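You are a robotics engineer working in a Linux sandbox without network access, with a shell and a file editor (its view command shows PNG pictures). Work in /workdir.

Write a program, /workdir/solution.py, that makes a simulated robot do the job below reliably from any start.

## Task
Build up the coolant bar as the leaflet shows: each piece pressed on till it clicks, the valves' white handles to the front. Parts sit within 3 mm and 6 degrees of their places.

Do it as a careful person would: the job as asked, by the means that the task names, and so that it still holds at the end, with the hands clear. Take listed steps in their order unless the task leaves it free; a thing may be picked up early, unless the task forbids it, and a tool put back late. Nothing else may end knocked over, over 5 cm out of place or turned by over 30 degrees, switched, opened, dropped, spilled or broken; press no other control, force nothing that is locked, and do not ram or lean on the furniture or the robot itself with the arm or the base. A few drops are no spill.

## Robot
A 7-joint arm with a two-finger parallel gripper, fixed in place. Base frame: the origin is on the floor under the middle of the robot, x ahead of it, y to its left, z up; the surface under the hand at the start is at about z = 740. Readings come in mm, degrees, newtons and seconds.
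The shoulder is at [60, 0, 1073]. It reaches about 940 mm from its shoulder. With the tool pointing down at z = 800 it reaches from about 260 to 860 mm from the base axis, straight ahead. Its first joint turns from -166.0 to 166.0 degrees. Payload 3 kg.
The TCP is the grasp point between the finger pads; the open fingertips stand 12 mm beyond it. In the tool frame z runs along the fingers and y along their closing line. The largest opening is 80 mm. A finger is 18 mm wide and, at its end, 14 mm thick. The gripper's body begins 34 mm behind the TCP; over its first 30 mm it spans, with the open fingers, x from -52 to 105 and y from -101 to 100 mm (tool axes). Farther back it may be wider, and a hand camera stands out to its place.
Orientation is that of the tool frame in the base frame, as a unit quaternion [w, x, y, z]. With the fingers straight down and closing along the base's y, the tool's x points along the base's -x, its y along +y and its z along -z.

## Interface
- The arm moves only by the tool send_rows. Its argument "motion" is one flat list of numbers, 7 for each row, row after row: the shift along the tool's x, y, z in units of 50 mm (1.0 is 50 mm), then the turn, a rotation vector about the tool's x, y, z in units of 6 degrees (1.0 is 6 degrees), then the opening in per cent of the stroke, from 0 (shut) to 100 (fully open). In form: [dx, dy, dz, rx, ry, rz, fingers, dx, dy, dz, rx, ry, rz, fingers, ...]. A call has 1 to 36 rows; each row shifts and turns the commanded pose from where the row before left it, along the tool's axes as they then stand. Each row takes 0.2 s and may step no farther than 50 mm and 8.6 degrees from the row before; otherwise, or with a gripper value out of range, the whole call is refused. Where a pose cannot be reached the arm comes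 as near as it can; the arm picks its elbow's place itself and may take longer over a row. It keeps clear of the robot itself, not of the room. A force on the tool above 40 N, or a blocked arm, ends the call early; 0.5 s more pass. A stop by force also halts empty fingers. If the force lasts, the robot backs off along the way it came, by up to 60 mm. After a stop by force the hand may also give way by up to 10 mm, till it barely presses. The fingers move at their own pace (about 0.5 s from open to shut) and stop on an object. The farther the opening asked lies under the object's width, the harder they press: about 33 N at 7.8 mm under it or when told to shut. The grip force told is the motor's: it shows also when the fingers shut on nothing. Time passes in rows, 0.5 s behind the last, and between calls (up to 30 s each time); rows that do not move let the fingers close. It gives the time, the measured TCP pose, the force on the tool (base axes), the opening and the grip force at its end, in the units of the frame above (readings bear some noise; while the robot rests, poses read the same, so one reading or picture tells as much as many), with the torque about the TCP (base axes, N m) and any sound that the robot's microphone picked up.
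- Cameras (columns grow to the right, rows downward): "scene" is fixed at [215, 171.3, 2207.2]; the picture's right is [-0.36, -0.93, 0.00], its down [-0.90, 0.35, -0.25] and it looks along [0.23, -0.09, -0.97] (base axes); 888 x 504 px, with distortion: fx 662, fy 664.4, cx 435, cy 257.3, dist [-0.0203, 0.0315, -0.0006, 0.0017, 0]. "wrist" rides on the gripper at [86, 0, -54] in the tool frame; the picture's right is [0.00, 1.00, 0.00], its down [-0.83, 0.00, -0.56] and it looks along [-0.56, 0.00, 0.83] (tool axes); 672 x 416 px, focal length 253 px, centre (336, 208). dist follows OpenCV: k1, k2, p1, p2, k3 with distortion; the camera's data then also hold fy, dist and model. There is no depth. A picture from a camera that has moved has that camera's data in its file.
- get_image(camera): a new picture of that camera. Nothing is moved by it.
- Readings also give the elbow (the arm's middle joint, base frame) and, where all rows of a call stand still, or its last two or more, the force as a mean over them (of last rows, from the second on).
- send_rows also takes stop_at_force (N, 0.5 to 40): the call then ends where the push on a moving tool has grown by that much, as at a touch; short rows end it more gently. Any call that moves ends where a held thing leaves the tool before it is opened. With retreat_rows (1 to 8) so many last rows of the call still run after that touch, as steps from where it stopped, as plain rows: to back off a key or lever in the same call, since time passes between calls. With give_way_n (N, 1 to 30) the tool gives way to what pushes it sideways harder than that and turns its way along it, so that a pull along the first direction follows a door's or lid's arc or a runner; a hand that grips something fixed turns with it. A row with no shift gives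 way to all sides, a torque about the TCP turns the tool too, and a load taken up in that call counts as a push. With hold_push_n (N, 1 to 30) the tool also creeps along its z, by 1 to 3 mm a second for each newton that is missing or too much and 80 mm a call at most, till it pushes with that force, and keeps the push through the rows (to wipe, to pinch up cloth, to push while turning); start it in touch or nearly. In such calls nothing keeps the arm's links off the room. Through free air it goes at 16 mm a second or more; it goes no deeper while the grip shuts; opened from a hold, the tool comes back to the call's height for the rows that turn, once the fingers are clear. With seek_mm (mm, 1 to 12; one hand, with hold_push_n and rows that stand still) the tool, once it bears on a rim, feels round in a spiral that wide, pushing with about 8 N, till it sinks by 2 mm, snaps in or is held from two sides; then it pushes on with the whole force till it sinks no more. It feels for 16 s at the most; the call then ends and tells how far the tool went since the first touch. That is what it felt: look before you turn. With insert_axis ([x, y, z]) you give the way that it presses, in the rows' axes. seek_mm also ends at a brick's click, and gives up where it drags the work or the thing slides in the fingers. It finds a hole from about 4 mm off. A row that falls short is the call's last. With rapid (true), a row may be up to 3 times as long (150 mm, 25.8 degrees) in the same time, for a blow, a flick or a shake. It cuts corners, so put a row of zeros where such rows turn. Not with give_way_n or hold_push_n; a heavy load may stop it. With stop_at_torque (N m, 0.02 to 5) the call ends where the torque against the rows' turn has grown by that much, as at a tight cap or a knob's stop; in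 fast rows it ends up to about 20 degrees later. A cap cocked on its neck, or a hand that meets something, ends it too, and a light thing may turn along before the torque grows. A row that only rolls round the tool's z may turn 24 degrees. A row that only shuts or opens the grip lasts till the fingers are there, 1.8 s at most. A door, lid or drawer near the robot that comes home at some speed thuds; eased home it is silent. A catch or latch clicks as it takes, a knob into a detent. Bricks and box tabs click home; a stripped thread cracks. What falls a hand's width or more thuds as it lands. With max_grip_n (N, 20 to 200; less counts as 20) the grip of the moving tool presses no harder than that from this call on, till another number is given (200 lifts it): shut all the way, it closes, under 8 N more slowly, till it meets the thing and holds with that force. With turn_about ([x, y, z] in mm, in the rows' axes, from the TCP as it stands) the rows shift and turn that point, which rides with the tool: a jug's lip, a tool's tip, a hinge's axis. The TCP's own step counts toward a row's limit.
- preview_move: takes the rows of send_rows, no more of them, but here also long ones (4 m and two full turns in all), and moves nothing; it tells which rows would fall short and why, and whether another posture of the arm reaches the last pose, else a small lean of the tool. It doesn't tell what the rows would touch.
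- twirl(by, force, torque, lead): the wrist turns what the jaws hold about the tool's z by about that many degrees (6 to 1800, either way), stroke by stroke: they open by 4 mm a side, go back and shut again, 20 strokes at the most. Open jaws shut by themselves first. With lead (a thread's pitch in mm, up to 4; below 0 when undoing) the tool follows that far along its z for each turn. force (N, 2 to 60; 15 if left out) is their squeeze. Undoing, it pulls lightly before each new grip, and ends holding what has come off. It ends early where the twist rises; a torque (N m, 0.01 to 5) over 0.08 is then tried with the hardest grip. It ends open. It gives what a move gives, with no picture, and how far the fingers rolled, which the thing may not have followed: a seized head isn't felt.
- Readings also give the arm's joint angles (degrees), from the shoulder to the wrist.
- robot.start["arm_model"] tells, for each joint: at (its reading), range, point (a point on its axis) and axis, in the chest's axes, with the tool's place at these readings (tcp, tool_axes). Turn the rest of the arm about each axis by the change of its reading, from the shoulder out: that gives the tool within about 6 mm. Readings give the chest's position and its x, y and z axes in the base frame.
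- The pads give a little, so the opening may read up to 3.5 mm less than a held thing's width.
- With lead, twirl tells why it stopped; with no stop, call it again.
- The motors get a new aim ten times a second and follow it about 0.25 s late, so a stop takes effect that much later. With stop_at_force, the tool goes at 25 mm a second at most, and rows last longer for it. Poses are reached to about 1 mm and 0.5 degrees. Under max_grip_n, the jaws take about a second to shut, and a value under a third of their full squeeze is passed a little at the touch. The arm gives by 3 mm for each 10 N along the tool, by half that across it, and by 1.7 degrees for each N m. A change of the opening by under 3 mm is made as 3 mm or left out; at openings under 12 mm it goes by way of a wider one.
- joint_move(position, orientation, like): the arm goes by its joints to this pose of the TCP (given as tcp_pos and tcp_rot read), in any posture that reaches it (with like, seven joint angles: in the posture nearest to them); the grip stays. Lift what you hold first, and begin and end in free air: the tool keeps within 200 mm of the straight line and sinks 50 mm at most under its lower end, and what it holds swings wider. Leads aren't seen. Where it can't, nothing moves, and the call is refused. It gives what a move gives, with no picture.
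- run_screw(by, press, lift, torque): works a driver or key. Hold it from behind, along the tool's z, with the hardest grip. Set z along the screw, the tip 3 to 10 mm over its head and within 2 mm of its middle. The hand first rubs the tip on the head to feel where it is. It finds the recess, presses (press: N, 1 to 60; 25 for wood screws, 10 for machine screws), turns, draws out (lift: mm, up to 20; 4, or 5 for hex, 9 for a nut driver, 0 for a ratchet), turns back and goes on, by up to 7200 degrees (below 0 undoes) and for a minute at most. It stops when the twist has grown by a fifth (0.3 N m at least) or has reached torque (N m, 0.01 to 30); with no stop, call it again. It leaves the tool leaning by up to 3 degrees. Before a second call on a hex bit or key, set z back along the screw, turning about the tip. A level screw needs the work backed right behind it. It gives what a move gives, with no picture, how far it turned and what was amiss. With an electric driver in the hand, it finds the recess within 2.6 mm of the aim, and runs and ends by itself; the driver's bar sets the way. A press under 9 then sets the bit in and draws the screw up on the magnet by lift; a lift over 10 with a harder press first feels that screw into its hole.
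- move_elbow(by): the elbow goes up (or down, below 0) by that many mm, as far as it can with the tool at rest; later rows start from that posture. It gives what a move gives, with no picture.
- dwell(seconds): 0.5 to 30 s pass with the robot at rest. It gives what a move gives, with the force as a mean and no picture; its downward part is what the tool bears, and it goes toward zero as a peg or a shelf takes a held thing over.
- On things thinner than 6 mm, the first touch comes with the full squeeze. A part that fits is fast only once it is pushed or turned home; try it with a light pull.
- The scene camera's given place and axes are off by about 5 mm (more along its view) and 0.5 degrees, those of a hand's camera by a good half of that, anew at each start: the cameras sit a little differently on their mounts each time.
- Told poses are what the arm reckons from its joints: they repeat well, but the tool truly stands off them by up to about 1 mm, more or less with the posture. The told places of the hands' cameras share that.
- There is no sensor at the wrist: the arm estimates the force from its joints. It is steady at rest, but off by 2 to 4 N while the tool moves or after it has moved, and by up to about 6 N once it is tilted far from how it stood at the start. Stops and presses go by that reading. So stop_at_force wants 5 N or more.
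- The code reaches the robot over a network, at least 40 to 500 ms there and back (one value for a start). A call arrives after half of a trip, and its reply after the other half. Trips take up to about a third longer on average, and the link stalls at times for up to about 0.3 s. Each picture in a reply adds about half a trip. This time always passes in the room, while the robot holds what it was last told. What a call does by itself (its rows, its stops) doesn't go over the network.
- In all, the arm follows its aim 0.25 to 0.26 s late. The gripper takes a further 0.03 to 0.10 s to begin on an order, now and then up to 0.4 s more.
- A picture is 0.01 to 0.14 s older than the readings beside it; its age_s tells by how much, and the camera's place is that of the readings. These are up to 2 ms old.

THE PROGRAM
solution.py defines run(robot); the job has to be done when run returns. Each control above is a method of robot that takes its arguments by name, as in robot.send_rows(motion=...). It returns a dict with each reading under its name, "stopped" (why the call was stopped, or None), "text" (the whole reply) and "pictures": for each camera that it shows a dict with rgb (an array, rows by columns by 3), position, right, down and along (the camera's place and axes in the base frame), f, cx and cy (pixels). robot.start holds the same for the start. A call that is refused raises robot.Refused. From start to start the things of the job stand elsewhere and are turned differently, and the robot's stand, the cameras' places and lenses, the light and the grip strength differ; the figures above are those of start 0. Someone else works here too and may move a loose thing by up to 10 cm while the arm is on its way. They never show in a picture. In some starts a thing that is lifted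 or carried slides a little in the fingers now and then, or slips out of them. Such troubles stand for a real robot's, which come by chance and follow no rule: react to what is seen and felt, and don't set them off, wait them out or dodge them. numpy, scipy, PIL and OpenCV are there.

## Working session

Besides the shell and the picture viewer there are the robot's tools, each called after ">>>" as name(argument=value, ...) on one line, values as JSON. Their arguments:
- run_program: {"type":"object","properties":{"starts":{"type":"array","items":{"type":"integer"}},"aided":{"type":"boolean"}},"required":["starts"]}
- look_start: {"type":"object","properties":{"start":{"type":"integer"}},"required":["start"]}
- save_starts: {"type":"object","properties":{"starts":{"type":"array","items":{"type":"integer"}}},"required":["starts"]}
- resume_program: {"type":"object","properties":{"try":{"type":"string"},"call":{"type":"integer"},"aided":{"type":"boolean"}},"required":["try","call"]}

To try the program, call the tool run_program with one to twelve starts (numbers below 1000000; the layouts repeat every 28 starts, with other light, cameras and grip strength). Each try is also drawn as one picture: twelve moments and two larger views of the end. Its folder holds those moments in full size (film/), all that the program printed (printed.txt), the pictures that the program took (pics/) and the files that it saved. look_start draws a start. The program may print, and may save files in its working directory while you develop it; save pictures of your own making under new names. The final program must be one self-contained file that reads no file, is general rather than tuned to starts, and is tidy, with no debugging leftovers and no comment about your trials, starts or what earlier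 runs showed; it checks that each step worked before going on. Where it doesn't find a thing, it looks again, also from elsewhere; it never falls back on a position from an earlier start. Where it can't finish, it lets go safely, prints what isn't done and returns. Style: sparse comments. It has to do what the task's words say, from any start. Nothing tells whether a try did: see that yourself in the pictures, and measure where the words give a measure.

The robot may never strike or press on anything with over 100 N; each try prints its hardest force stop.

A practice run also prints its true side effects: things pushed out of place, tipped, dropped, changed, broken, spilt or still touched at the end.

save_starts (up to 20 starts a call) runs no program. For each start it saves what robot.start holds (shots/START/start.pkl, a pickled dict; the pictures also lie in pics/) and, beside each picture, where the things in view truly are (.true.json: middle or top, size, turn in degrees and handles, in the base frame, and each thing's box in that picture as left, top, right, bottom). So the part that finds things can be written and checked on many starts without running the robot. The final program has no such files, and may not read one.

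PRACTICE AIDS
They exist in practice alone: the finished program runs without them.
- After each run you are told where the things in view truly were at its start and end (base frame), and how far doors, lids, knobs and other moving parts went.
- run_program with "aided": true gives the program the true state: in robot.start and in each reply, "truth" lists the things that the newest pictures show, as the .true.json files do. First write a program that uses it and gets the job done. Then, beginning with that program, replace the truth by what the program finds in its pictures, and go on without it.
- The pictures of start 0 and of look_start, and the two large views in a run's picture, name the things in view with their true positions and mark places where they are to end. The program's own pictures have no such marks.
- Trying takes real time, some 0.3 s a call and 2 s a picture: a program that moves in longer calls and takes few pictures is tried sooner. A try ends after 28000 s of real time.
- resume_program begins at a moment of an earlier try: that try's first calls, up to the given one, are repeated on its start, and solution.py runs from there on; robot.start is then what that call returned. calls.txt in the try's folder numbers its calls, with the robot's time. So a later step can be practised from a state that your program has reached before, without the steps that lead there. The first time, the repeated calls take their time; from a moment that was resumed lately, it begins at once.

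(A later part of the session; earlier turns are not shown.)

```bash
cd /workdir && cat src/g_job.py
```

```text
# ---------------------------------------------------------------- the job

STACKS = {BLACK: ["cap"], RED: ["red valve", "long pipe", "jet"], GREEN: ["green valve", "short pipe", "fan"],
          YELLOW: ["yellow valve", "medium pipe", "rose"]}
STEPS = [["cap"], ["red valve", "green valve", "yellow valve"], ["short pipe", "medium pipe", "long pipe"],
         ["fan", "rose", "jet"]]
PORT_OF = {name: port for port, stack in STACKS.items() for name in stack}
ENDS = [stack[-1] for stack in STACKS.values()]

# Camera stations: mm ahead of the robot and left of the bar's middle, height, bearing and pitch.
OVERVIEW = [(430, -35, 1130, 0, 56), (430, 295, 1130, 15, 56), (720, 305, 1170, 190, 90), (720, -35, 1170, 180, 90),
            (720, -375, 1170, 170, 90), (430, -365, 1130, -15, 56)]
OUTSKIRTS = [(500, -600, 1130, -40, 70), (330, -250, 1130, -20, 85), (330, 0, 1130, 0, 85), (330, 250, 1130, 20, 85),
             (500, 550, 1130, 40, 70), (650, 150, 1130, 30, 56), (650, -200, 1130, -30, 56)]


@dataclass
class Load:
    name: str
    grip: np.ndarray
    width: float
    opening: float
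    share: float = 0.0


class Job:
    def __init__(self, robot):
        self.robot, self.arm, self.lens, self.load = robot, Arm(robot), None, None
        self.bearing = bench_heading(robot.start["pictures"]["scene"])
        self.scene = Scene(self.bearing)
        self.things, self.mounted = self.scene.things, self.scene.mounted
        self.planner = Planner(self.scene, self.arm)
        self.shunned = {name: [] for name in PARTS}
        self.shifts, self.judged = dict.fromkeys(PARTS, 0), dict.fromkeys(PARTS, np.zeros(3))
        self.unchecked, self.touched, self.reviews = [], False, 0

    # ---- where things belong

    def place(self, name):
        stack = STACKS[PORT_OF[name]]
        rise = sum(PARTS[below].length - SEAT - 6.6 for below in stack[:stack.index(name)])
        return self.things["bar"].T @ pose(p=(PORTS[PORT_OF[name]], 0, PORT_HEIGHT + rise))

    def goals(self, name):
        period = {"valve": 360, "fan": 180}.get(kind(name), 15)
        return [(1.5 * (yaw % period > 0), self.place(name) @ pose(turn(EZ, yaw))) for yaw in range(0, 360, 15)]

    def stack(self, port):
        return [name for name in STACKS[port] if name in self.mounted]

    def ball(self, name):
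        """Where the ball is that a part sits on, or is next to go on."""
        names = self.stack(PORT_OF[name])
        for below in names[:STACKS[PORT_OF[name]].index(name)][-1:]:
            return apply(self.things[below].T, (PARTS[below].length - 6.6) * EZ)
        return apply(self.things["bar"].T, (PORTS[PORT_OF[name]], 0, PORT_HEIGHT + SEAT))

    def rise(self, name):
        return apply(self.things[name].T, SEAT * EZ)[2] - self.ball(name)[2]

    def righted(self, name, keep_spin=False):
        """The pose that a mounted part should have, at the height of the ball below it."""
        T, place = self.things[name].T, self.place(name)
        R = swing(T[:3, 2], EZ) @ T[:3, :3]
        if keyed(name) and not keep_spin:
            flipped = name == "fan" and R[:, 0] @ place[:3, 0] < 0
            R = place[:3, :3] @ turn(EZ, 180 * flipped)
        return pose(R, np.r_[place[:2, 3], self.ball(name)[2] - SEAT])

    def unseated(self, name):
        """How far a mounted part stands too high on its ball, as a share of what is let pass."""
        return self.rise(name) / (1.5 if name == self.stack(PORT_OF[name])[-1] else 3.5)

    def misfit(self, name):
        """How far a mounted part is off its place, as a share of what is let pass."""
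        T, right, shape = self.things[name].T, self.righted(name), PARTS[name]
        awaits = name not in ENDS and name == self.stack(PORT_OF[name])[-1]
        point = EZ * (shape.length - 6.6) if awaits else shape.middle
        offset = np.linalg.norm(apply(T - right, point)[:2])
        return max(offset / (1.4 if awaits else 1.7), apart(T, right)[1] / 3.4, self.unseated(name))

    # ---- moving and looking

    def travel(self, q):
        """Goes to a posture by its joints; where the robot refuses that, by a higher way or in a straight line."""
        balls, bodies = hand(self.arm.width), self.scene.others()
        if self.load:
            balls = np.r_[balls, carried(inverse(self.load.grip), hull(PARTS[self.load.name]))]
        for leeway in range(4):
            try:
                return self.arm.travel(self.planner.route(self.arm.q, q, balls, bodies, leeway))
            except Refusal:
                pass
        self.planner.refused.append(q)
        path = line(self.arm.T, tool_pose(q), 8, 4)
        track = follow(self.arm.q, path)
        if track is None or min(self.planner.room(carried(path, balls), bodies).min(),
                                self.planner.arm_room(track, bodies).min()) < 10:
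            raise Trouble("the robot found no way to a pose")
        self.arm.move(path[-1])

    def view(self):
        picture = self.robot.get_image(camera="wrist")["pictures"]["wrist"]
        self.lens = self.lens or Lens(picture["rgb"])
        return View(picture, self.arm.width, self.lens)

    def look(self, choices):
        """A picture from the first of these tool poses that is within easy reach, in a list; or none."""
        bodies = self.scene.others()
        for limit in (3, 14):
            for T in choices:
                if self.planner.room(carried(T[None], hand(80)), bodies, 20)[0] > 15:
                    found = self.planner.posture(T, [], bodies)
                    if found and found[0] < limit:
                        self.travel(found[1])
                        return [self.view()]
        return []

    def tour(self, stations):
        bar, views = self.things["bar"].T, []
        for ahead, left, height, bearing, pitch in stations:
            spot = bar[:3, 1] * ahead + bar[:3, 0] * (bar[:3, 0] @ bar[:3, 3] - left)
            views += self.look([camera_at(spot * scale + height * EZ, heading(bar[:3, 1]) + bearing, pitch)
                                for scale in (1, 0.92, 0.84)])
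        if not views:
            raise Trouble("the bench could not be looked at")
        return views

    def find_bar(self):
        for aside in (0, 30, -30, 60, -60, 100, -100, 140, -140):
            bearing = self.bearing + aside
            views = self.look([camera_at(level(bearing) * 430 + 1130 * EZ, bearing, 56)])
            if views and self.scene.find_bar(views):
                self.scene.centre_on(heading(self.things["bar"].middle))
                return
        raise Trouble("the bar was not found")

    def calibrate(self, views):
        joints = [free(body) if name in PARTS else flat(body, 0.4) for name, body in self.things.items()]
        adjust(views, joints, self.scene.others(), (6, 4, 3, 2, 2), wobble=0.4, calibrate=True)
        for view in views:
            view.mask_hand()

    def first_survey(self):
        self.find_bar()
        views = self.tour(OVERVIEW)
        self.scene.find_bar(views)
        self.scene.find_boards(views)
        self.calibrate(views)
        self.scene.find_all(views)
        top, back = apply(self.things["bar"].T, PORT_HEIGHT * EZ), heading(self.things["bar"].T[:3, 1])
        for bearing, pitch in ((-75, 56), (0, 30), (75, 56), (180, 80)):
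            views += self.look([vantage(top, back + bearing + aside, pitch, distance)
                                for distance in (190, 240, 300) for aside in (0, 15, -15)])
        self.calibrate(views)
        self.survey(views)

    def survey(self, views=None):
        """Finds all loose things anew."""
        self.arm.grip(80)
        views = views or self.tour(OVERVIEW)
        if self.scene.find_all(views):
            self.scene.find_all(views + self.tour(OUTSKIRTS))

    # ---- the stacks on the bar

    def fit_stack(self, names, views, lift=0.3, spinning=tuple(PARTS)):
        """Fits a stack as a chain of ball joints, with the pictures tied to the bar. Returns each part's share."""
        bodies = [self.things[name] for name in names]
        joints = [([self.things["bar"]], pose(), np.zeros(6))]
        for i, (name, body) in enumerate(zip(names, bodies)):
            joints.append((bodies[i:], pose(p=apply(body.T, SEAT * EZ)), np.array([0.03, 0.03, lift, 5, 5, 0])))
            if keyed(name) and name in spinning:
                joints.append(([body], body.T, np.array([0, 0, 0, 0, 0, 10])))
        return adjust(views, joints, self.scene.others(), (7, 5, 3, 2, 2), wobble=1.0)[1:]

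    def rechain(self, port, views=(), perched=None):
        """Seats each part of a stack on the ball below it; with views, at the tilt that they show."""
        for name in self.stack(port):
            body, ball = self.things[name], self.ball(name) + PERCH * EZ * (name == perched)
            body.T = shifted(body.T, ball - apply(body.T, SEAT * EZ))
            if views:
                leans = corners(np.arange(-40, 41, 2.5), np.arange(-40, 41, 2.5), (0,))
                R = turn(leans + 1e-6 * EX, np.linalg.norm(leans, axis=1)) @ swing(body.T[:3, 2], EZ) @ body.T[:3, :3]
                poses = pose(R, ball - SEAT * R[:, :, 2])
                body.T = poses[filling(name, poses, views).argmax()]

    def best_fit(self, port, views, perched=None):
        """Fits a stack from several first guesses. Returns the parts' shares and poses."""
        names, fits = self.stack(port), []
        self.rechain(port, perched=perched)
        for tries in range(4):
            if tries == 2:
                if max(min(shares) for shares, _ in fits) > 0.65:
                    break
                self.rechain(port, views, perched)
            for name in filter(keyed, names if tries else ()):
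                spin(self.things[name], views)
            fits.append((self.fit_stack(names, views, 1 if perched else 0.3), [self.things[name].T for name in names]))
        return max(fits, key=lambda fit: sum(fit[0]))

    def inspect(self, port):
        """Measures a stack from two sides. Parts that are not on it no longer count as mounted."""
        names = self.stack(port)
        top = apply(self.place(names[-1]), PARTS[names[-1]].length * EZ)
        span, back = top[2] - BENCH - 40, heading(self.things["bar"].T[:3, 1])
        self.arm.grip(80)
        views = []
        for side in np.array([1, -1]) * (np.sign(self.arm.T[:3, 0] @ self.things["bar"].T[:3, 0]) or 1):
            views += self.look([vantage(top - span * 0.4 * EZ, back + side * bearing, pitch, 125 + 0.45 * span + extra)
                                for extra in (0, 40, 90) for pitch in (36, 48) for bearing in (42, 28, 56)])
        if not views:
            raise Trouble("a stack could not be looked at")
        shares, poses = self.best_fit(port, views)
        for name in [name for name, share in zip(names, shares) if share < 0.6][:1]:
            other = self.best_fit(port, views, perched=name)
            shares, poses = other if sum(other[0]) > sum(shares) + 0.15 else (shares, poses)
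        for name, T in zip(names, poses):
            self.things[name].T = T
        for i, share in enumerate(self.fit_stack(names, views, lift=1.5)):
            if share < 0.35:
                self.mounted -= set(names[i:])
                raise Trouble(f"the {names[i]} is not on its ball")

    def straighten(self, name, keep_spin):
        """Steers a part just pressed on to its place, by sight. The fingers hide a nozzle, so its pipe is watched."""
        body, port = self.things[name], PORT_OF[name]
        names = [other for other in self.stack(port) if other not in ENDS]
        spinning = [name] if angle(self.arm.T[:3, 2], -EZ) < 50 else []
        for _ in range(3 * bool(names)):
            view = self.view()
            if self.fit_stack(names, [view], spinning=spinning)[-1] < 0.45:
                break
            self.rechain(port)
            right = self.righted(name, keep_spin)
            ends = np.outer((SEAT, body.shape.length), EZ)
            if np.linalg.norm(apply(right - body.T, ends)[:, :2], axis=1).max() < 0.6 and apart(right, body.T)[1] < 1.2:
                break
            goal = right @ inverse(body.T) @ self.arm.T
            if self.grazed(port, line(goal, backed(goal, FAR), 12), 0.5):
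                break
            self.steer(name, right, view.shift)

    def grazed(self, port, path, margin):
        """The other stacks that the hand comes close to along these poses."""
        balls = carried(path, hand(self.arm.width + 11))
        return [other for other in STACKS if other != port and any(
            (self.things[name].distance(balls[..., :3]) - balls[..., 3]).min() < margin for name in self.stack(other))]

    def recheck(self, ports):
        self.unchecked += [port for port in ports if port not in self.unchecked]

    def steer(self, name, T, shift):
        """Moves the gripped part of a stack to a pose. One that is not clicked home is lifted and pressed on anew."""
        arm, body, names = self.arm, self.things[name], self.stack(PORT_OF[name])
        goal = shifted(T @ inverse(body.T) @ shifted(arm.T, shift), -shift)
        arm.move(shifted(goal, self.rise(name) * EZ), 3)
        if not arm.clicked:
            arm.move(shifted(goal, (PERCH + 1) * EZ), 3)
            arm.press(goal)
        body.T = T
        for below in (self.things[other] for other in names[:names.index(name)][-1:]):
            foot = apply(below.T, SEAT * EZ)
            below.T = turned(below.T, swing(below.T[:3, 2], apply(T, SEAT * EZ) - foot), foot)
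        self.rechain(PORT_OF[name])

    def trim(self, name):
        """Grips a mounted part again and sets it right. Returns whether it could be reached."""
        right, body = self.righted(name), self.things[name]
        plan = self.planner.plan(name, nudge=right @ inverse(body.T), shun=self.shunned[name])
        if plan is None:
            return False
        self.shunned[name].append(plan.start.T)
        self.touched = True
        self.arm.grip(plan.opening)
        self.travel(plan.start.back)
        self.arm.move(backed(plan.start.T, NEAR))
        shift = self.anchor(self.view(), PORT_OF[name])
        self.close_on(name, plan, shift)
        self.arm.clicked = self.unseated(name) < 1
        self.steer(name, right, shift)
        self.let_go(plan.opening)
        return True

    def true_up(self, port):
        for tries in range(7 * bool(self.stack(port))):
            self.inspect(port)
            askew = [name for name in self.stack(port) if self.misfit(name) > (1 if tries < 3 else 1.25)]
            if tries == 6 or not any(self.trim(name) for name in askew):
                return

    def anchor(self, view, port):
        """How far the hand truly is off its told place, judged by the bar and a stack on it."""
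        bodies = [self.things[name] for name in ["bar"] + self.stack(port)]
        others = self.scene.others()
        if self.load:
            others.append(Body(PARTS[self.load.name], view.tool @ inverse(self.load.grip)))
< truncated lines 300-323 >
...ng):
        self.arm.grip(opening)
        self.load = None
        self.arm.move(backed(self.arm.T, 25), 8)
        self.arm.toward(backed(self.arm.T, FAR - 25))

    def watch(self, name, plan):
        """Two pictures on the way in, to check a loose part and its neighbours."""
        self.arm.grip(plan.opening)
        self.travel(plan.start.back)
        views, middle = [], self.things[name].middle
        for distance in (FAR, NEAR):
            if views:
                self.arm.move(backed(plan.start.T, distance))
            views.append(self.view())
            if self.scene.disturbed(views[-1], middle):
                raise Trouble("something has been moved")
        self.scene.find_close(name, views)
        if name not in self.things:
            raise Trouble(f"the {name} is not where it was")

    def take(self, name, plan, goals):
        """Picks a part up. Returns False if, seen from close by, it can't be taken to these goals."""
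        for _ in range(3):
            self.watch(name, plan)
            earlier, plan = plan, self.planner.plan(name, goals, like=plan.start.T, shun=self.shunned[name])
            shift, rot = apart(plan.start.T, earlier.start.T) if plan else (np.inf, np.inf)
            if shift < 16 and rot < 20:
                break
            self.arm.move(backed(earlier.start.T, FAR))
            if plan is None:
                return False
        else:
            raise Trouble(f"the {name} could not be made out")
        self.shunned[name].append(plan.start.T)
        self.arm.move(backed(plan.start.T, NEAR))
        self.close_on(name, plan)
        self.load, self.arm.clicked = Load(name, plan.grip, plan.width, plan.opening), False
        del self.things[name]
        self.arm.toward(shifted(self.arm.T, LIFT * EZ), 10)
        return True

    def in_hand(self, view):
        """Where the tool is in the held part's frame, and the share of the part's outline that bears this out."""
        load, tool = self.load, view.tool
        shape, ribbed = PARTS[load.name], kind(load.name) == "pipe"
        held, pads = tool @ inverse(load.grip), backed(tool, -4)
        gripped = apply(inverse(held), pads[:3, 3])
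        face = apply(tool, corners(np.linspace(-9, 9, 5), (view.width / 2,), np.linspace(-6, 12, 4)))

        def merit(poses):
            slides = np.linalg.norm(apply(poses, gripped) - pads[:3, 3], axis=1)
            gaps = shape.distances(apply(inverse(poses), face)).min((1, 2))
            costs = slides / 60 + angle(poses[:, :3, 2], held[:3, 2]) / 400 + np.clip(np.abs(gaps) - 1, 0, 1.5) / 5
            return filling(load.name, poses, [view]) - costs

        def fit(T):
            body = Body(Shape([piece for piece in shape.pieces if piece[0] != WHITE]), T)
            joint = [body], pads, np.array([1, 0.3, 1, 0.3, 2, 0.3])
            share = adjust([view], [joint], self.scene.others(), (10, 7, 5, 3, 2, 2))[0]
            return share * (1 if ribbed else 0.5) + merit(body.T[None])[0], body.T, share

        score, T, share = fit(held)
        fits = [(score + 0.25, T, share) if share > 0.3 else (score, held, share)]
        if share < 0.6 or abs(view.width - load.width) > 2.5:
            guesses = [shifted(held, slide * held[:3, 2]) for slide in (-20, -15, -10, -5, 5, 10, 15, 20) * ribbed]
            for tilt in range(-90, 91, 15):
                slides = corners(np.arange(-18, 19, 2), np.arange(-12, 27, 2), (tilt - 5, tilt, tilt + 5))
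                poses = pads @ pose(turn(EY, slides[:, 2]), slides[:, [0, 0, 1]] * (1, 0, 1)) @ inverse(pads) @ held
                guesses.append(poses[merit(poses).argmax()])
            fits += [found for found in map(fit, guesses) if found[2] > 0.45]
        _, T, share = max(fits, key=lambda found: found[0])
        if np.linalg.norm(gripped) < 20 and apart(T, held)[1] < 9:
            T = shifted(held, apply(T, SEAT * EZ) - apply(held, SEAT * EZ))
        return inverse(T) @ tool, share

    def holds_fast(self, view):
        """Measures the part in the hand anew, and tells whether it still sits about as it did."""
        load = self.load
        if not self.arm.holds:
            raise Trouble(f"the {load.name} has slipped out")
        before, (load.grip, share) = load.grip, self.in_hand(view)
        load.share = max(load.share, share)
        load.width, load.opening = self.arm.width + 0.5, max(load.opening, self.arm.width + 6)
        shift, rot = apart(load.grip, before)
        return shift < 3.5 and rot < 5

    def carry(self, goals):
        """Brings the held part over one of these goals, and returns that."""
        load = self.load
        for _ in range(3):
            stance = self.planner.landing(load.name, load.grip, load.width, load.opening, goals)
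            if stance is None:
                break
            self.travel(stance.up)
            goal = stance.T @ inverse(load.grip)
            if self.holds_fast(self.view()):
                return goal
        raise Trouble(f"the {load.name} can't be set down as it is held")

    def mount(self):
        """Presses the held part onto its ball."""
        arm, load, name = self.arm, self.load, self.load.name
        port = PORT_OF[name]
        for _ in range(3):
            home = self.carry(self.goals(name))
            home = pose(home[:3, :3], self.ball(name) - SEAT * EZ)
            arm.move(shifted(home @ load.grip, 24 * EZ), 1.5, stop_at_force=7)
            if arm.stopped:
                raise Trouble(f"the {name} did not get down to its ball")
            view = self.view()
            if self.holds_fast(view):
                break
            arm.move(shifted(arm.T, (LIFT - 24) * EZ), 12)
        else:
            raise Trouble(f"the {name} keeps sliding in the fingers")
        if load.share < 0.25 and self.shifts[name] < 4:
            self.shifts[name] += 2
            raise Trouble(f"the {name} can't be made out in the fingers")
        T = shifted(home @ load.grip, -self.anchor(view, port))
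        self.touched = True
        depth = level(heading(T[:3, 3] - view.eye))  # the one way in which the picture can't place the part
        for offset in (0, 2.6, -2.6):
            arm.move(shifted(arm.T, max(T[2, 3] + 14 - arm.T[2, 3], 0) * EZ), 6)
            arm.settle(shifted(T, 14 * EZ + offset * depth), 6)
            if arm.press(shifted(T, offset * depth)):
                break
        else:
            raise Trouble(f"the {name} did not click")
        self.things[name] = Body(PARTS[name], home)
        self.mounted.add(name)
        self.load, self.shunned[name] = None, []
        self.straighten(name, apart(home, self.righted(name))[1] > 10)
        self.recheck([port] + self.grazed(port, line(arm.T, backed(arm.T, FAR), 12), 5))
        self.let_go(load.opening)

    def park(self):
        """Puts the held part down on a free stretch of the bench."""
        arm, load = self.arm, self.load
        goal = self.carry(self.planner.parking(load.name, load.grip))
        arm.move(goal @ load.grip, 3, stop_at_force=7)
        self.things[load.name] = Body(PARTS[load.name], self.scene.rested(load.name, arm.T @ inverse(load.grip)))
        self.shunned[load.name] = []
        self.let_go(load.opening)

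    def relocate(self, name):
        """Lifts a part to a free stretch of the bench. Returns whether there was a way to try."""
        goals = self.planner.parking(name)
        plan = self.planner.plan(name, goals, shun=self.shunned[name])
        if plan and self.take(name, plan, goals):
            self.park()
        return plan is not None

    def push(self, name, on_top=False):
        """Slides a part out of a corner, from behind or by its top. Returns whether there was a way to try."""
        arm, plan = self.arm, self.planner.shove(name, on_top)
        if plan:
            self.watch(name, plan)
            arm.move(backed(plan.start.T, FAR))
            plan = self.planner.shove(name, on_top)
        if plan is None:
            return False
        arm.grip(plan.opening)
        self.travel(plan.start.back)
        self.reach(plan.start.T, name)
        if not on_top or arm.touch():
            stroke = (plan.end.T - plan.start.T)[:3, 3] * (1, 1, 0)
            arm.send(line(arm.aim, shifted(arm.aim, stroke), 4), stop_at_force=15 if on_top else 9)
            arm.move(shifted(arm.T, 6 * EZ if on_top else -2 * unit(stroke)), 3)
        self.let_go(plan.opening)
        self.survey()
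        return True

    def stroke(self, name):
        return self.push(name, on_top=True)

    def loosen(self, names):
        """Makes one of these parts easier to take: by lifting it, by sliding it, or by clearing a neighbour away."""
        loose = [name for name in PARTS if name in self.things and name not in self.mounted]
        beside = [other for other in loose for name in names if other not in names
                  and self.things[other].distance(self.things[name].middle[None])[0] < 70]
        for way, choice in ((self.relocate, names), (self.push, names), (self.relocate, beside), (self.stroke, names)):
            for name in choice:
                if self.shifts[name] < 16 and way(name):
                    self.shifts[name] += 1
                    return True
        return False

    # ---- the order of work

    def outlook(self, name):
        """A planner for the bench as it will be when this part's turn comes."""
        scene, order = copy.copy(self.scene), list(itertools.chain(*STEPS))
        scene.things = {**self.things, **{n: Body(PARTS[n], self.place(n)) for n in order[:order.index(name)]}}
        return Planner(scene, self.arm)

    def clear_ahead(self, name):
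        """Moves a part now if the stacks would later stand in the way of taking it."""
        later = self.outlook(name)
        plan = later.plan(name, self.goals(name))
        if self.shifts[name] < 12 and (plan is None or plan.cost > 14 and self.shifts[name] < 2):
            self.shifts[name] += 1
            if self.relocate(name) or not (plan or later.plan(name, later.parking(name))) and self.loosen([name]):
                return
        self.judged[name] = self.things[name].middle

    def advance(self, names):
        """Mounts one of these parts, or makes one of them easier to take."""
        for name in names:
            plan = self.planner.plan(name, self.goals(name), shun=self.shunned[name])
            if plan:
                if self.take(name, plan, self.goals(name)):
                    self.mount()
                else:
                    self.loosen([name])
                return
        if not self.loosen(names):
            raise Trouble(f"the {names[0]} can't be reached")

    def search_place(self, name):
        """Has a part that is neither in the hand nor on the bench looked for on its own ball."""
        self.things[name] = Body(PARTS[name], self.place(name))
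        self.mounted.add(name)
        self.recheck([PORT_OF[name]])

    def proceed(self):
        """Does the next thing that is to be done. Returns False if there is none."""
        waiting = [[name for name in step if name not in self.mounted] for step in STEPS]
        loose = list(itertools.chain(*waiting))
        unjudged = [name for name in loose if name in self.things
                    and np.linalg.norm(self.things[name].middle - self.judged[name]) > 8]
        if "bar" not in self.things:
            self.first_survey()
        elif self.unchecked:
            self.true_up(self.unchecked[0])
            del self.unchecked[0]
        elif unjudged:
            self.clear_ahead(unjudged[0])
        elif loose:
            due = next(step for step in waiting if step)
            found = [name for name in due if name in self.things]
            if found:
                self.advance(found)
            else:
                self.search_place(due[0])
        elif self.reviews < (3 if self.touched else 1):
            self.touched, self.reviews = False, self.reviews + 1
            self.recheck(STACKS)
        else:
            return False
        return True

    def withdraw(self):
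        """Gets the hand out into free air by the clearest way, and empties it."""
        arm, bodies = self.arm, self.scene.others()
        if self.load and arm.holds and not arm.clicked:
            arm.toward(shifted(arm.T, 30 * EZ), 2, stop_at_force=12 + np.clip(arm.force[2], 0, 20))
            if not arm.stopped:
                return self.park()
        if self.load and apart(arm.T @ inverse(self.load.grip), self.place(self.load.name))[0] < 15:
            self.search_place(self.load.name)
        self.load = None
        if arm.holds:
            arm.grip(min(arm.width + 9, 80))
        balls, back = hand(arm.width), -arm.T[:3, 2]
        if self.planner.room(carried(arm.T[None], hand(80)), bodies, 30)[0] < 25:
            paths = [line(arm.T, shifted(arm.T, 70 * unit(way)), 7) for way in (back, EZ, back + EZ, back + 0.3 * EZ)]
            rooms = [self.planner.room(carried(path, balls), bodies, 15).sum() - 100 * (follow(arm.q, path) is None)
                     for path in paths]
            arm.toward(paths[int(np.argmax(rooms))][-1], 6, stop_at_force=20)

    def recover(self):
        self.withdraw()
        if "bar" in self.things:
            self.survey()
            self.recheck(filter(self.stack, STACKS))

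    def build(self):
        troubles, most, shaken = 0, 0, False
        while troubles < 14:
            try:
                if shaken:
                    self.recover()
                    shaken = False
                elif not self.proceed():
                    break
            except Trouble as trouble:
                print(f"Trying again: {trouble}.")
                troubles, shaken = troubles + 1, True
            if not self.unchecked and len(self.mounted) > most:
                troubles, most = 0, len(self.mounted)
        self.finish()

    def set_down(self):
        """The last resort with a part in the hand: lowers it until it touches, and lets go."""
        if self.load:
            self.arm.toward(shifted(self.arm.T, (BENCH - self.arm.T[2, 3]) * EZ), 5, stop_at_force=7)
            self.let_go(self.load.opening)

    def stand_clear(self):
        if "bar" in self.things:
            self.tour(OVERVIEW[:1])

    def finish(self):
        """Leaves the hand empty and clear, and tells what isn't done."""
        for step in (self.withdraw, self.set_down, self.stand_clear):
            try:
                step()
            except Trouble as trouble:
                print(f"While drawing back: {trouble}.")
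        faults = [f"the {name} is not on" for name in PARTS if name not in self.mounted]
        faults += [f"the {name} sits askew" for name in self.mounted if self.misfit(name) > 1.6]
        faults += [f"the {STACKS[port][0]}'s stack is unchecked" for port in self.unchecked]
        print("Not done: " + ", ".join(faults) + "." if faults else "The coolant bar is built.")


def run(robot):
    Job(robot).build()
```

```bash
cd /workdir && cat src/e_plan.py
```

```text
# ---------------------------------------------------------------- planning

def lattice(x, y, z, step):
    """Points over the faces of a box."""
    P = corners(*[np.linspace(a, b, int(np.ceil((b - a) / step)) + 1) for a, b in (x, y, z)])
    return P[((P == P.min(0)) | (P == P.max(0))).any(1)]


def spheres(radius, *points):
    P = np.concatenate(points)
    return np.column_stack([P, np.full(len(P), radius)])


def carried(T, balls):
    centres = apply(T, balls[..., :3])
    return np.concatenate([centres, np.broadcast_to(balls[..., 3:], centres.shape[:-1] + (1,))], -1)


def girth(z):
    """Points round a finger's shank, at some height in the tool's frame."""
    half, inner, outer = (np.interp(z, (-26, -24, -4), ends) for ends in ((10.5, 10.5, 9), (1, 12, 4), (27, 27, 17)))
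    P = lattice((-half, half), (inner, outer), (z, z), 4.5 if z > -25 else 7)
    return P[(np.abs(P[:, 0]) == half) | (P[:, 1] == outer) | (z < -25)]


FINGER = spheres(0, lattice((-9, 9), (0, 14), (-6, 12.5), 4.7), *map(girth, (-4, -8, -12, -16, -20, -24, -27, -34)))
PALM = np.concatenate([
    spheres(4, lattice((-14.5, 14.5), (-28, 28), (-37, -37), 7.5), lattice((-51, -28), (-15, 15), (-90, -47), 12),
            apply(CAMERA, lattice((-11, 11), (-11, 11), (-22, -2), 11))),
    spheres(9, corners((-10, 0, 10), np.r_[-87:-30:11, 32:88:11], (-41,)), np.linspace((25, 0, -98), (92, 0, -70), 7)),
    spheres(24, corners((0,), np.linspace(-82, 82, 13), (-62,))),
    spheres(40, corners((0,), np.linspace(-74, 74, 7), (-92, -130))),
    spheres(56, corners((0,), (0,), (-150, -190, -230, -270)))])
HAND = np.concatenate([FINGER, FINGER * (1, -1, 1, 1), PALM])
SPREAD = np.outer(np.repeat([0.5, -0.5, 0], [len(FINGER), len(FINGER), len(PALM)]), (0, 1, 0, 0))
ARM = {2: spheres(65, [(82, 0, 0), (0, 0, -80)]), 3: spheres(65, [(-80, 95, 0)]),
       4: np.r_[spheres(62, [(0, 50, 0), (0, 0, -220)]), spheres(48, [(0, 55, -175), (0, 80, -125), (0, 80, -70)])],
       5: spheres(62, [(0, 0, 0), (80, 30, 0), (80, -10, 0)])}
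DOWN = np.diag([-1.0, 1.0, -1.0])
FAR, NEAR, LIFT = 115.0, 55.0, 60.0


def hand(opening):
    return HAND + np.multiply.outer(opening, SPREAD)


def hull(shape):
    """Spheres that cover a part."""
    return np.column_stack([shape.centres, np.linalg.norm(shape.halves, axis=1)])


def backed(T, mm):
    return shifted(T, -np.asarray(mm, float)[..., None] * T[..., :3, 2])


def camera_at(position, bearing, pitch):
    """Tool pose whose camera looks along a bearing, and downward by pitch."""
    R = turn(EZ, bearing) @ turn(EY, pitch - 55.8) @ DOWN
    return pose(R, position - R @ CAMERA[:3, 3])


def vantage(point, bearing, pitch, distance):
    return camera_at(point - distance * turn(EZ, bearing) @ turn(EY, pitch) @ EX, bearing, pitch)


def seats(name):
    """Where a part can be gripped: the height on its axis, the width there, the spins that fit, and a cost."""
    length = PARTS[name].length
    ball = (length - 6.6, 18.6, None, 0.8)
    more = {"cap": [(10.5, 25.3, None, 0.5), (20.5, 20.2, None, 2)], "rose": [(33.5, 33.4, None, 0)],
            "jet": [(10.5, 25.3, None, 0.5), (29, 16.6, None, 4)], "fan": [(34, 7.6, (0, 180), 0)],
            "valve": [(28, 22.4, np.r_[60:121:15, 240:301:15], 0), ball],
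            "pipe": [(6.5 + rise, 25.3, None, rise / 150) for rise in np.arange(PITCH, length - 25, PITCH)] + [ball]}
    return [(6.5, 25.3, None, 0)] + more[kind(name)]


def strain(Q, T):
    """How awkward postures are: near a stop, twisted or nearly singular."""
    rest = np.array([heading(T[:3, 3]), 0, 0, 110, 0, 70, -45])
    stops = ((2 * Q - JOINT_LOW - JOINT_HIGH) / (JOINT_HIGH - JOINT_LOW)) ** 10
    comfort = ((Q - rest) / 100) ** 2 * (0.4, 0.1, 0.4, 0.1, 0.2, 0.1, 0.05)
    weakest = np.linalg.svd(jacobian(link_frames(Q)), compute_uv=False)[:, -1]
    return (2 * stops + comfort).sum(1) + (0.12 / weakest) ** 2


def slant(rows, width):
    """Cost of tool poses, given by their third rows, for leaning; infinite where the hand would meet the bench."""
    tilt, cant = np.degrees(np.arccos(np.clip(-rows[:, 2], -1, 1))), np.degrees(np.arcsin(np.clip(rows[:, 1], -1, 1)))
    costs = 0.7 * (tilt / 45) ** 2 + (tilt / 90) ** 6 + (cant / 20) ** 2
    costs[(tilt > 100) | (np.abs(cant) > 38)] = np.inf
    able, balls = np.flatnonzero(np.isfinite(costs)), hand(width)
    lowest = (rows[able, :3] @ balls[:, :3].T - balls[:, 3]).min(1) + rows[able, 3]
    costs[able[lowest < BENCH + 0.8]] = np.inf
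    return costs


def overreach(tools):
    return np.where(stretch(tools) < 717, np.maximum(stretch(tools) - 680, 0) / 16, np.inf)


def tightness(room):
    return np.where(room > 0.8, 2.5 * np.exp(-room / 2.5), np.inf)


@dataclass
class Stance:
    """A tool pose at a part, with the postures backed off from it and lifted from it."""
    T: np.ndarray
    back: np.ndarray
    up: np.ndarray
    cost: float


@dataclass
class Plan:
    """How to take a part (grip is the tool's pose in the part's frame) and where to bring it."""
    grip: np.ndarray
    width: float
    opening: float
    start: Stance
    end: Stance
    cost: float


class Planner:
    def __init__(self, scene, arm):
        self.scene, self.arm, self.random, self.refused = scene, arm, np.random.default_rng(0), []

    def room(self, balls, bodies, cap=12.0, floor=BENCH):
        """Least gap between sets of spheres and their surroundings, up to a cap."""
        P, r = balls[..., :3].reshape(-1, 3), balls[..., 3].ravel()
        column = np.hypot(P[:, 0] - SHOULDER[0], P[:, 1]) - 130 + 3 * np.maximum(P[:, 2] - SHOULDER[2] - 70, 0)
        gap = np.minimum(P[:, 2] - floor, column)
        for distance, top, face in self.scene.heaps:
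            low = np.flatnonzero(P[:, 2] - r < top + cap)
            away = np.maximum(distance[self.scene.cell(P[low])], P[low, 2] - top)
            gap[low] = np.minimum(gap[low], away if face is None else np.maximum(away, P[low] @ face[:3] + face[3]))
        centre = (P.min(0) + P.max(0)) / 2
        extent = np.linalg.norm(P.max(0) - centre) + r.max() + cap
        for body in bodies:
            if np.linalg.norm(body.middle - centre) < extent + body.shape.span:
                X = apply(body.T, body.shape.points)
                near = np.flatnonzero(P[:, 2] - r < X[:, 2].max() + cap)
                outside = np.maximum(X.min(0) - P[near], P[near] - X.max(0)).max(1)
                near = near[outside < r[near] + cap]
                gap[near] = np.minimum(gap[near], body.distance(P[near]))
        return np.minimum((gap - r).reshape(balls.shape[:-1]).min(-1), cap)

    def arm_room(self, Q, bodies):
        frames = link_frames(Q)
        return self.room(np.concatenate([carried(frames[i], balls) for i, balls in ARM.items()], -2), bodies, 60)

    def posture(self, T, paths, bodies):
        """The easiest posture at T from which the arm can follow these paths: its cost, itself and the paths' ends."""
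        Q = postures(T)
        if len(Q):
            room = self.arm_room(Q, bodies)
            costs = strain(Q, T) + 2 * np.exp(-room.clip(0) / 15) + 0.15 * (((Q - self.arm.q) / 100) ** 2).sum(1)
            costs += sum(3.0 * (np.abs(Q - q).max(1) < 20) for q in self.refused)
            costs[room < 10] = np.inf
            for i in np.argsort(costs)[:13:4]:
                if costs[i] < 14:
                    tracks = [follow(Q[i], path) for path in paths]
                    if all(t is not None and self.arm_room(t, bodies).min() > 10 for t in tracks):
                        return costs[i], Q[i], [track[-1] for track in tracks]
        return None

    def stance(self, T, width, opening, part, bodies, onward=None):
        """Checks that the hand can come to T, leave it upward or backward, and go on to another pose."""
        backs, ups = line(T, backed(T, FAR), 12), line(T, shifted(T, LIFT * EZ), 12)
        paths = [backs[1::2], ups] if onward is None else [backs[1::2], line(T, onward, 10, 8)]
        room = min(self.room(carried(backs, hand(opening)), bodies + [part]).min(),
                   self.room(carried(paths[1], hand(width)), bodies).min())
        found = room > 0.8 and self.posture(T, paths, bodies + [part])
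        if not found:
            return None
        return Stance(T, *found[2], found[0] + 0.5 * tightness(room))

    def holds(self, name, goals):
        """Ways to hold a part where it is, each as cost, tool pose, grip, width and opening."""
        body, bodies, found = self.scene.things[name], self.scene.others(name), []
        lies = np.unique(np.array([T[2] for _, T in goals]).round(2), axis=0)
        fees = [min(c for c, T in goals if np.abs(T[2] - lie).max() < 0.011) for lie in lies]
        step = 7.5 if np.linalg.norm(body.middle - SHOULDER) < 915 else 3.75
        for height, width, spins, cost in seats(name):
            if spins is None:
                spins = heading(body.T[2, :2]) + np.arange(0, 360, 2 * step if abs(body.T[2, 2]) > 0.7 else step)
            spin, lean, depth = corners(spins, np.arange(-180, 180, step), (3, 6, 8.5)).T
            grips = backed(pose(turn(EZ, spin) @ turn(EY, lean) @ DOWN, height * EZ), depth)
            tools = body.T @ grips
            grips = grips if keyed(name) else pose(turn(EZ, -spin)) @ grips
            costs = cost + 0.7 * ((depth - 3) / 5.5) ** 2 + np.interp(lean, (0, 40, 110, 130), (0, 1.5, 1.5, 0))
            costs += slant(tools[:, 2], width) + overreach(tools)
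            keep = np.flatnonzero(np.isfinite(costs))
            costs[keep] += np.min([fee + slant(lie @ grips[keep], width) for fee, lie in zip(fees, lies)], 0)
            keep = np.flatnonzero(np.isfinite(costs))
            _, first, same = np.unique(grips[keep].round(2).reshape(-1, 16), axis=0, return_index=True,
                                       return_inverse=True)
            own = np.array([body.shape.distances(balls[:, :3]).min(1) - balls[:, 3]
                            for balls in carried(grips[keep[first]], hand(width))]).reshape(len(first), len(HAND))
            pads, palm = own[:, :-len(PALM)].min(1), own[:, -len(PALM):].min(1)
            costs[keep] += np.where(pads > -0.9, tightness(palm), np.inf)[same.ravel()]
            keep = np.flatnonzero(np.isfinite(costs))
            for batch in (keep[i:i + 150] for i in range(0, len(keep), 150)):
                for gap, extra in ((5.5, 0), (2.8, 0.8)):
                    room = self.room(carried(tools[batch], hand(width + 2 * gap)), bodies, 9)
                    found += [(c, tools[i], grips[i], width, width + 2 * gap)
                              for c, i in zip(costs[batch] + extra + tightness(room), batch) if np.isfinite(c)]
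        return found

    def landing(self, name, grip, width, opening, goals):
        """The best of these (cost, pose) goals for a part in the hand."""
        bodies = self.scene.others(name)
        places = np.array([T for _, T in goals])
        costs = np.array([c for c, _ in goals]) + slant((places @ grip)[:, 2], width) + overreach(places @ grip)
        able = np.flatnonzero(np.isfinite(costs))
        if len(able):
            costs[able] += tightness(self.room(carried(places[able] @ grip, hand(opening)), bodies)) - costs.min()
        best = None
        for i in np.argsort(costs):
            if costs[i] + 0.8 > (best.cost if best else 30):
                break
            stance = self.stance(places[i] @ grip, width, opening, Body(PARTS[name], places[i]), bodies)
            if stance:
                stance.cost += costs[i]
                best = stance if best is None or stance.cost < best.cost else best
        return best

    def parking(self, name, grip=None):
        """Goals on a free stretch of the bench, from which a part is easy to take. For one in hand, any will do."""
        scene, goals = self.scene, []
        aside = np.abs(wrap(heading(scene.grid) - heading(scene.things["bar"].middle)))
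        merit = np.minimum(scene.space(name), 110) - 0.3 * (np.abs(np.linalg.norm(scene.grid, axis=-1) - 520) + aside)
        for _ in range(2):
            spot = scene.grid.reshape(-1, 3)[merit.argmax()]
            merit[np.linalg.norm(scene.grid - spot, axis=-1) < 130] = -np.inf
            for R in resting(name):
                if R[2, 2] > 0.9 and PARTS[name].length < 110:
                    goals += [(0, laid(PARTS[name], turn(EZ, yaw), spot, BENCH)) for yaw in range(0, 360, 30)]
                elif abs(R[2, 2]) < 0.9:
                    cost = 2 + 3 * (angle(R[:, 2], -spot) / 90) ** 2
                    for flip in (0,) if kind(name) == "valve" else (0, 180):
                        goals.append((cost, laid(PARTS[name], R @ turn(EZ, flip), spot, BENCH)))
            for yaw in range(0, 360, 30) if grip is not None else ():
                T = laid(PARTS[name], turn(EZ, yaw) @ DOWN @ grip[:3, :3].T, spot, BENCH)
                goals.append((12, shifted(T, max(BENCH + 16 - (T @ grip)[2, 3], 0) * EZ)))
        return goals

    def plan(self, name, goals=None, nudge=None, like=None, shun=()):
        """A way to bring a part to one of the goals, or, with nudge, to move it by that much without lifting it."""
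        part, bodies = self.scene.things[name], self.scene.others(name)
        holds = self.holds(name, goals or [(0, nudge @ part.T)])
        if not holds:
            return None
        tools, costs = np.array([h[1] for h in holds]), np.array([h[0] for h in holds])

        def alike(T, mm, degrees):
            return ((np.linalg.norm(tools[:, :3, 3] - T[:3, 3], axis=1) < mm)
                    & (angle(tools[:, :3, 2], T[:3, 2]) < degrees) & (angle(tools[:, :3, 0], T[:3, 0]) < degrees))

        if like is not None:
            costs -= 2.0 * alike(like, 12, 12)
        for T in shun:
            costs += 3.0 * alike(T, 15, 25)
        best, landings, done, budget = None, {}, np.zeros(len(holds), bool), 600
        for i in np.argsort(costs):
            _, T, grip, width, opening = holds[i]
            key = (grip.round(2).tobytes(), opening)
            if budget < 0 or best and costs[i] + 1.5 > best.cost:
                break
            if done[i] or landings.get(key, True) is None:
                continue
            start = end = self.stance(T, width, opening, part, bodies, None if nudge is None else nudge @ T)
            budget -= 1
            if start and nudge is None:
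                if key not in landings:
                    landings[key] = self.landing(name, grip, width, opening, goals)
                    budget -= 8
                end = landings[key]
            if start and end:
                cost = costs[i] + start.cost + (end.cost if nudge is None else 0)
                if best is None or cost < best.cost:
                    best = Plan(grip, width, opening, start, end, cost)
                done |= alike(T, 12, 10)
                budget -= 50
        return best

    def slides(self, name, reach):
        """Shifts that bring a part into the open, the best first. One that lies is only slid along its axis."""
        part, bodies = self.scene.things[name], self.scene.others(name)
        steps, yaw = np.arange(5, reach + 1, 5.0), heading(part.T[:3, 2])
        upright = abs(part.T[2, 2]) > 0.7
        bearings = yaw + (np.arange(0, 360, 30) if upright else np.r_[0, 7, -7, 180, 187, 173])
        shifts = steps[:, None] * level(bearings)[:, None]
        room = self.room(carried(shifted(part.T, shifts), spheres(0, PROBES[name][0])), bodies, 2, -np.inf)
        free = np.cumprod(room > np.minimum(room[:, :1].max(), 1.5) - 1, 1)
        way, step = np.nonzero(free * (steps % 15 == 0) * (steps > 15))
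        shifts, ease = shifts[way, step], np.full(len(way), -8.0)
        for (height, width, spins, _), across in itertools.product(seats(name), range(0, 360, 45 if upright else 180)):
            if spins is None and len(way):
                tools = pose(turn(EZ, yaw + across) @ DOWN, apply(part.T, height * EZ) + 4 * EZ + shifts)
                ease = np.maximum(ease, self.room(carried(tools, hand(width + 8)), bodies, 18, -np.inf))
        space = self.scene.space(name)[self.scene.cell(part.middle + shifts)]
        merit = ease + 0.1 * np.minimum(space, 60) - 0.03 * steps[step] - 2 * (way % 3 > 0) * (not upright)
        merit -= 0.1 * np.maximum(np.linalg.norm(part.middle + shifts - SHOULDER, axis=1) - 850, 0)
        return shifts[np.argsort(-merit)]

    def pushers(self, name, way, on_top):
        """Ways to set a fingertip behind an edge of a part, or on its crest, each as cost, tool pose and opening."""
        part, bodies, found = self.scene.things[name], self.scene.others(name), []
        X, side = apply(part.T, part.shape.points), np.cross(EZ, way)
        along, crest = X @ way, X[X[:, 2].argmax()]
        spots = [(0, crest + 6 * way)] if on_top else []
        for height in () if on_top else np.arange(X[:, 2].min() + 2.5, crest[2] - 3.5, 3)[:8]:
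            front = along[X[:, 2] > height - 1.5].min() - 3
            if along[X[:, 2] > height + 3].min() < front + 13:
                spots.append(((height - BENCH) / 12, front * way + (part.middle @ side) * side + height * EZ))
        yaw, roll, pitch = corners(range(0, 360, 90), (0, 15, -15, 30, -30), (0, 20, -20)).T
        R = turn(way, roll) @ turn(side, pitch) @ turn(EZ, heading(way) + yaw) @ DOWN
        for (cost, spot), opening in itertools.product(spots, (0, 80)):
            ends = corners((-9, 9), (opening / 2 or -14, opening / 2 + 14), (0,))
            tips = (np.sign(R[:, :, 1] @ -way)[:, None, None] * ends + 12.5 * EZ) @ R.swapaxes(1, 2)
            lead = np.outer((tips @ way).max(1), way) + np.outer((tips @ side).mean(1), side)
            tools = pose(R, spot - lead - np.outer(tips[..., 2].min(1), EZ))
            room = self.room(carried(tools, hand(opening)), bodies + [part] * (not on_top))
            costs = cost + (np.abs(roll) + np.abs(pitch)) / 20 + tightness(room) + overreach(tools)
            found += [(c, T, opening) for c, T, y in zip(costs, tools, yaw) if c < np.inf and (y % 180 or not opening)]
        return sorted(found, key=lambda pusher: pusher[0])

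    def shove(self, name, on_top):
        """A way to slide a part into the open with a fingertip."""
        part, bodies, pushers, budget = self.scene.things[name], self.scene.others(name), {}, 150
        for shift in self.slides(name, 45 if on_top else 160):
            key, found = round(heading(shift)), []
            if key not in pushers:
                pushers[key] = self.pushers(name, unit(shift), on_top)
            for cost, T, opening in pushers[key][:60]:
                if budget <= 0 or len(found) == 6:
                    break
                onward = shifted(T, shift)
                if self.room(carried(line(T, onward, 10), hand(opening)), bodies).min() > 1.5:
                    start = self.stance(shifted(T, 3 * on_top * EZ), opening, opening, part, bodies, onward)
                    end = start and self.stance(onward, opening, opening, self.scene.things["bar"], bodies)
                    budget -= 1
                    if end:
                        found.append(Plan(inverse(part.T) @ T, 0, opening, start, end, cost + start.cost + end.cost))
            if found:
                return min(found, key=lambda plan: plan.cost)
        return None

    def route(self, start, goal, balls, bodies, leeway=0):
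        """Postures that lead from one posture to another, clear of everything. With leeway they go higher."""
        def rooms(Q):
            tools = tool_pose(Q)
            return np.minimum(self.room(carried(tools, balls), bodies, 30), self.arm_room(Q, bodies)), tools[:, :3, 3]

        ends, places = rooms(np.array([start, goal]))

        def clear(a, b):
            room, at = rooms(np.linspace(a, b, int(np.abs(b - a).max() / 2) + 2))
            needed = (ends - 2 + 0.12 * np.linalg.norm(at[:, None] - places, axis=-1)).min(1)
            return (room > np.minimum(needed, 26)).all()

        def raised(q, effort):
            T = tool_pose(q)
            rise = 55 * EZ - self.random.uniform(0, 45) * level(heading(T[:3, 3]) + self.random.normal(0, 50))
            track = follow(q, line(T, shifted(T, effort * rise), 40))
            if track is not None:
                return track[-1]
            change = effort * (np.array([0, -9, 0, 4, 0, 0, 0]) + self.random.normal(0, 2, 7))
            return np.clip(q + change, JOINT_LOW + 5, JOINT_HIGH - 5)

        if not leeway and len(strides(start, goal)) < 3 and clear(start, goal):
            return [goal]
        for rise in (20, 60, 110, 170, 240) if leeway < 2 else ():
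            stops = arched(start, goal, rise + 90 * leeway)
            if all(map(clear, [start] + stops, stops)):
                return stops
        firsts, lasts = [[start]], [[goal]]
        for effort in np.minimum(np.arange(1, 20, 0.5), 5):
            for mine, theirs in ((firsts, lasts), (lasts, firsts)):
                branch = mine[self.random.integers(len(mine)) if effort > 3 else 0]
                via = raised(branch[-1], effort * self.random.uniform(0.5, 1.2))
                if clear(branch[-1], via):
                    mine.append(branch + [via])
                    for other in theirs[:1] + theirs[1:][-2:]:
                        if clear(via, other[-1]):
                            stops = mine[-1] + other[::-1]
                            return (stops if mine is firsts else stops[::-1])[1:]
        raise Trouble("no clear way for the arm")
```

```bash
cd /workdir && cat src/f_arm.py && sed -n 296,326p src/g_job.py
```

```text
# ---------------------------------------------------------------- moving

class Arm:
    """The latest readings, and the pose that the robot has been told to hold: its aim."""

    def __init__(self, robot):
        self.robot, self.opening, self.clicked = robot, 80.0, False
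        self.read(robot.start)
        self.aim = self.T

    def read(self, reply):
        w, x, y, z = reply["tcp_rot"]
        self.T = pose(Rotation.from_quat([x, y, z, w]).as_matrix(), reply["tcp_pos"])
        self.q, self.force, self.width = np.array(reply["joint angles"]), np.array(reply["force"]), reply["width"]
        heard = " ".join(row for row in reply.get("text", "").splitlines() if row.startswith("heard"))
        if "snap" in heard or "pop" in heard:
            self.clicked = heard.rfind("snap") > heard.rfind("pop")
        self.stopped = reply.get("stopped")
        if self.stopped:
            self.aim = self.T

    @property
    def holds(self):
        return self.opening == 0 and self.width > 3

    def call(self, control, aim, **arguments):
        try:
            reply = getattr(self.robot, control)(**arguments)
        except self.robot.Refused as refusal:
            raise Refusal(f"a move was refused: {refusal}")
        self.aim = aim
        self.read(reply)
        if self.stopped and "stop_at_force" not in arguments:
            raise Trouble(f"a move was stopped: {self.stopped}")

    def send(self, path, **options):
        """Leads the aim along these poses."""
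        for first in range(0, len(path), 36):
            part = path[first:first + 36]
            steps = inverse(np.concatenate([self.aim[None], part[:-1]])) @ part
            rows = np.column_stack([steps[:, :3, 3] / 50, rotvec(steps[:, :3, :3]) / 6,
                                    np.full(len(part), min(self.opening / 0.8, 100))])
            self.call("send_rows", part[-1], motion=rows.ravel().tolist(), **options)
            if self.stopped:
                return

    def aim_for(self, T):
        return pose(T[:3, :3] @ self.T[:3, :3].T @ self.aim[:3, :3], T[:3, 3] + self.aim[:3, 3] - self.T[:3, 3])

    def toward(self, T, mm=20, **options):
        """Goes straight toward T, by so many mm a row. Returns False if the arm falls short."""
        self.send(line(self.aim, self.aim_for(T), mm, min(mm, 6)), **options)
        if self.stopped or apart(self.T, T)[0] < 8:
            return True
        self.aim = self.T
        return False

    def move(self, T, mm=20, **options):
        if not self.toward(T, mm, **options):
            raise Trouble("the arm fell short")

    def settle(self, T, mm=12):
        for _ in range(3):
            self.move(T, mm)
            shift, rot = apart(self.T, T)
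            if shift < 0.45 and rot < 0.35:
                break

    def grip(self, opening):
        if opening != self.opening:
            self.opening = opening
            self.send(np.array([self.aim] * 2))

    def travel(self, route):
        for goal in route:
            for q in strides(self.q, goal):
                T = tool_pose(q)
                x, y, z, w = Rotation.from_matrix(T[:3, :3]).as_quat().tolist()
                self.call("joint_move", T, position=T[:3, 3].tolist(), orientation=[w, x, y, z], like=q.tolist())
        self.call("dwell", self.aim, seconds=0.5)

    def touch(self):
        """Comes down onto something just below, until it bears a few newtons. Returns whether it does."""
        idle = self.force[2]
        for _ in range(9):
            self.send(shifted(self.aim, -EZ)[None])
            if self.force[2] - idle > 5:
                return True
        return False

    def press(self, home):
        """Pushes straight down toward a tool pose until there is a click, then takes the load off.

        It gives up early if the part bears on top of the ball instead of going over it.
        """
        free_aim, idle = self.aim_for(home), self.force
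        lead, height = np.zeros(6), self.T[2, 3] - home[2, 3]
        self.clicked = False
        while not self.clicked:
            push, above = self.force[2] - idle[2], self.T[2, 3] - home[2, 3]
            if push > 8 and above > 8.8 or np.linalg.norm(self.force - idle) > 31 or above < -5 or height < -30:
                break
            height -= 2.5 if push < 10 else 1.5
            lead += 0.7 * np.r_[(home - self.T)[:2, 3], 0, rotvec(home[:3, :3] @ self.T[:3, :3].T)]
            lead = np.clip(lead, -0.6 - 0.15 * max(push, 0), 0.6 + 0.15 * max(push, 0))
            aim = pose(twist(lead)[:3, :3] @ free_aim[:3, :3], free_aim[:3, 3] + lead[:3] + height * EZ)
            try:
                self.send(line(self.aim, aim, 1.3))
            except Trouble:
                if not self.clicked:  # the jolt of the click itself may stop the move
                    raise
        rest = self.T[2, 3] - home[2, 3] + 0.03 * (self.force[2] - idle[2])
        self.send(line(self.aim, shifted(free_aim, rest * EZ), 3))
        return self.clicked
        bodies = [self.things[name] for name in ["bar"] + self.stack(port)]
        others = self.scene.others()
        if self.load:
            others.append(Body(PARTS[self.load.name], view.tool @ inverse(self.load.grip)))
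        adjust([view], [(bodies, pose(), np.zeros(6))], others, (6, 4, 3, 2), wobble=0.7)
        return view.shift

    # ---- taking and putting

    def reach(self, T, name):
        self.arm.settle(backed(T, 24))
        for _ in range(3):
            self.arm.move(T, 5, stop_at_force=10)
            if apart(self.arm.T, T)[0] < (3 if self.arm.stopped else 1.6):
                return
            if self.arm.stopped:
                raise Trouble(f"the fingers met something on their way to the {name}")

    def close_on(self, name, plan, shift=np.zeros(3)):
        arm = self.arm
        arm.grip(plan.opening)
        self.reach(shifted(plan.start.T, -shift), name)
        arm.grip(0)
        if abs(arm.width - plan.width + 0.5) > 2.8:
            self.let_go(plan.opening)
            raise Trouble(f"the grip missed the {name}")

    def let_go(self, opening):
        self.arm.grip(opening)
        self.load = None
        self.arm.move(backed(self.arm.T, 25), 8)
```

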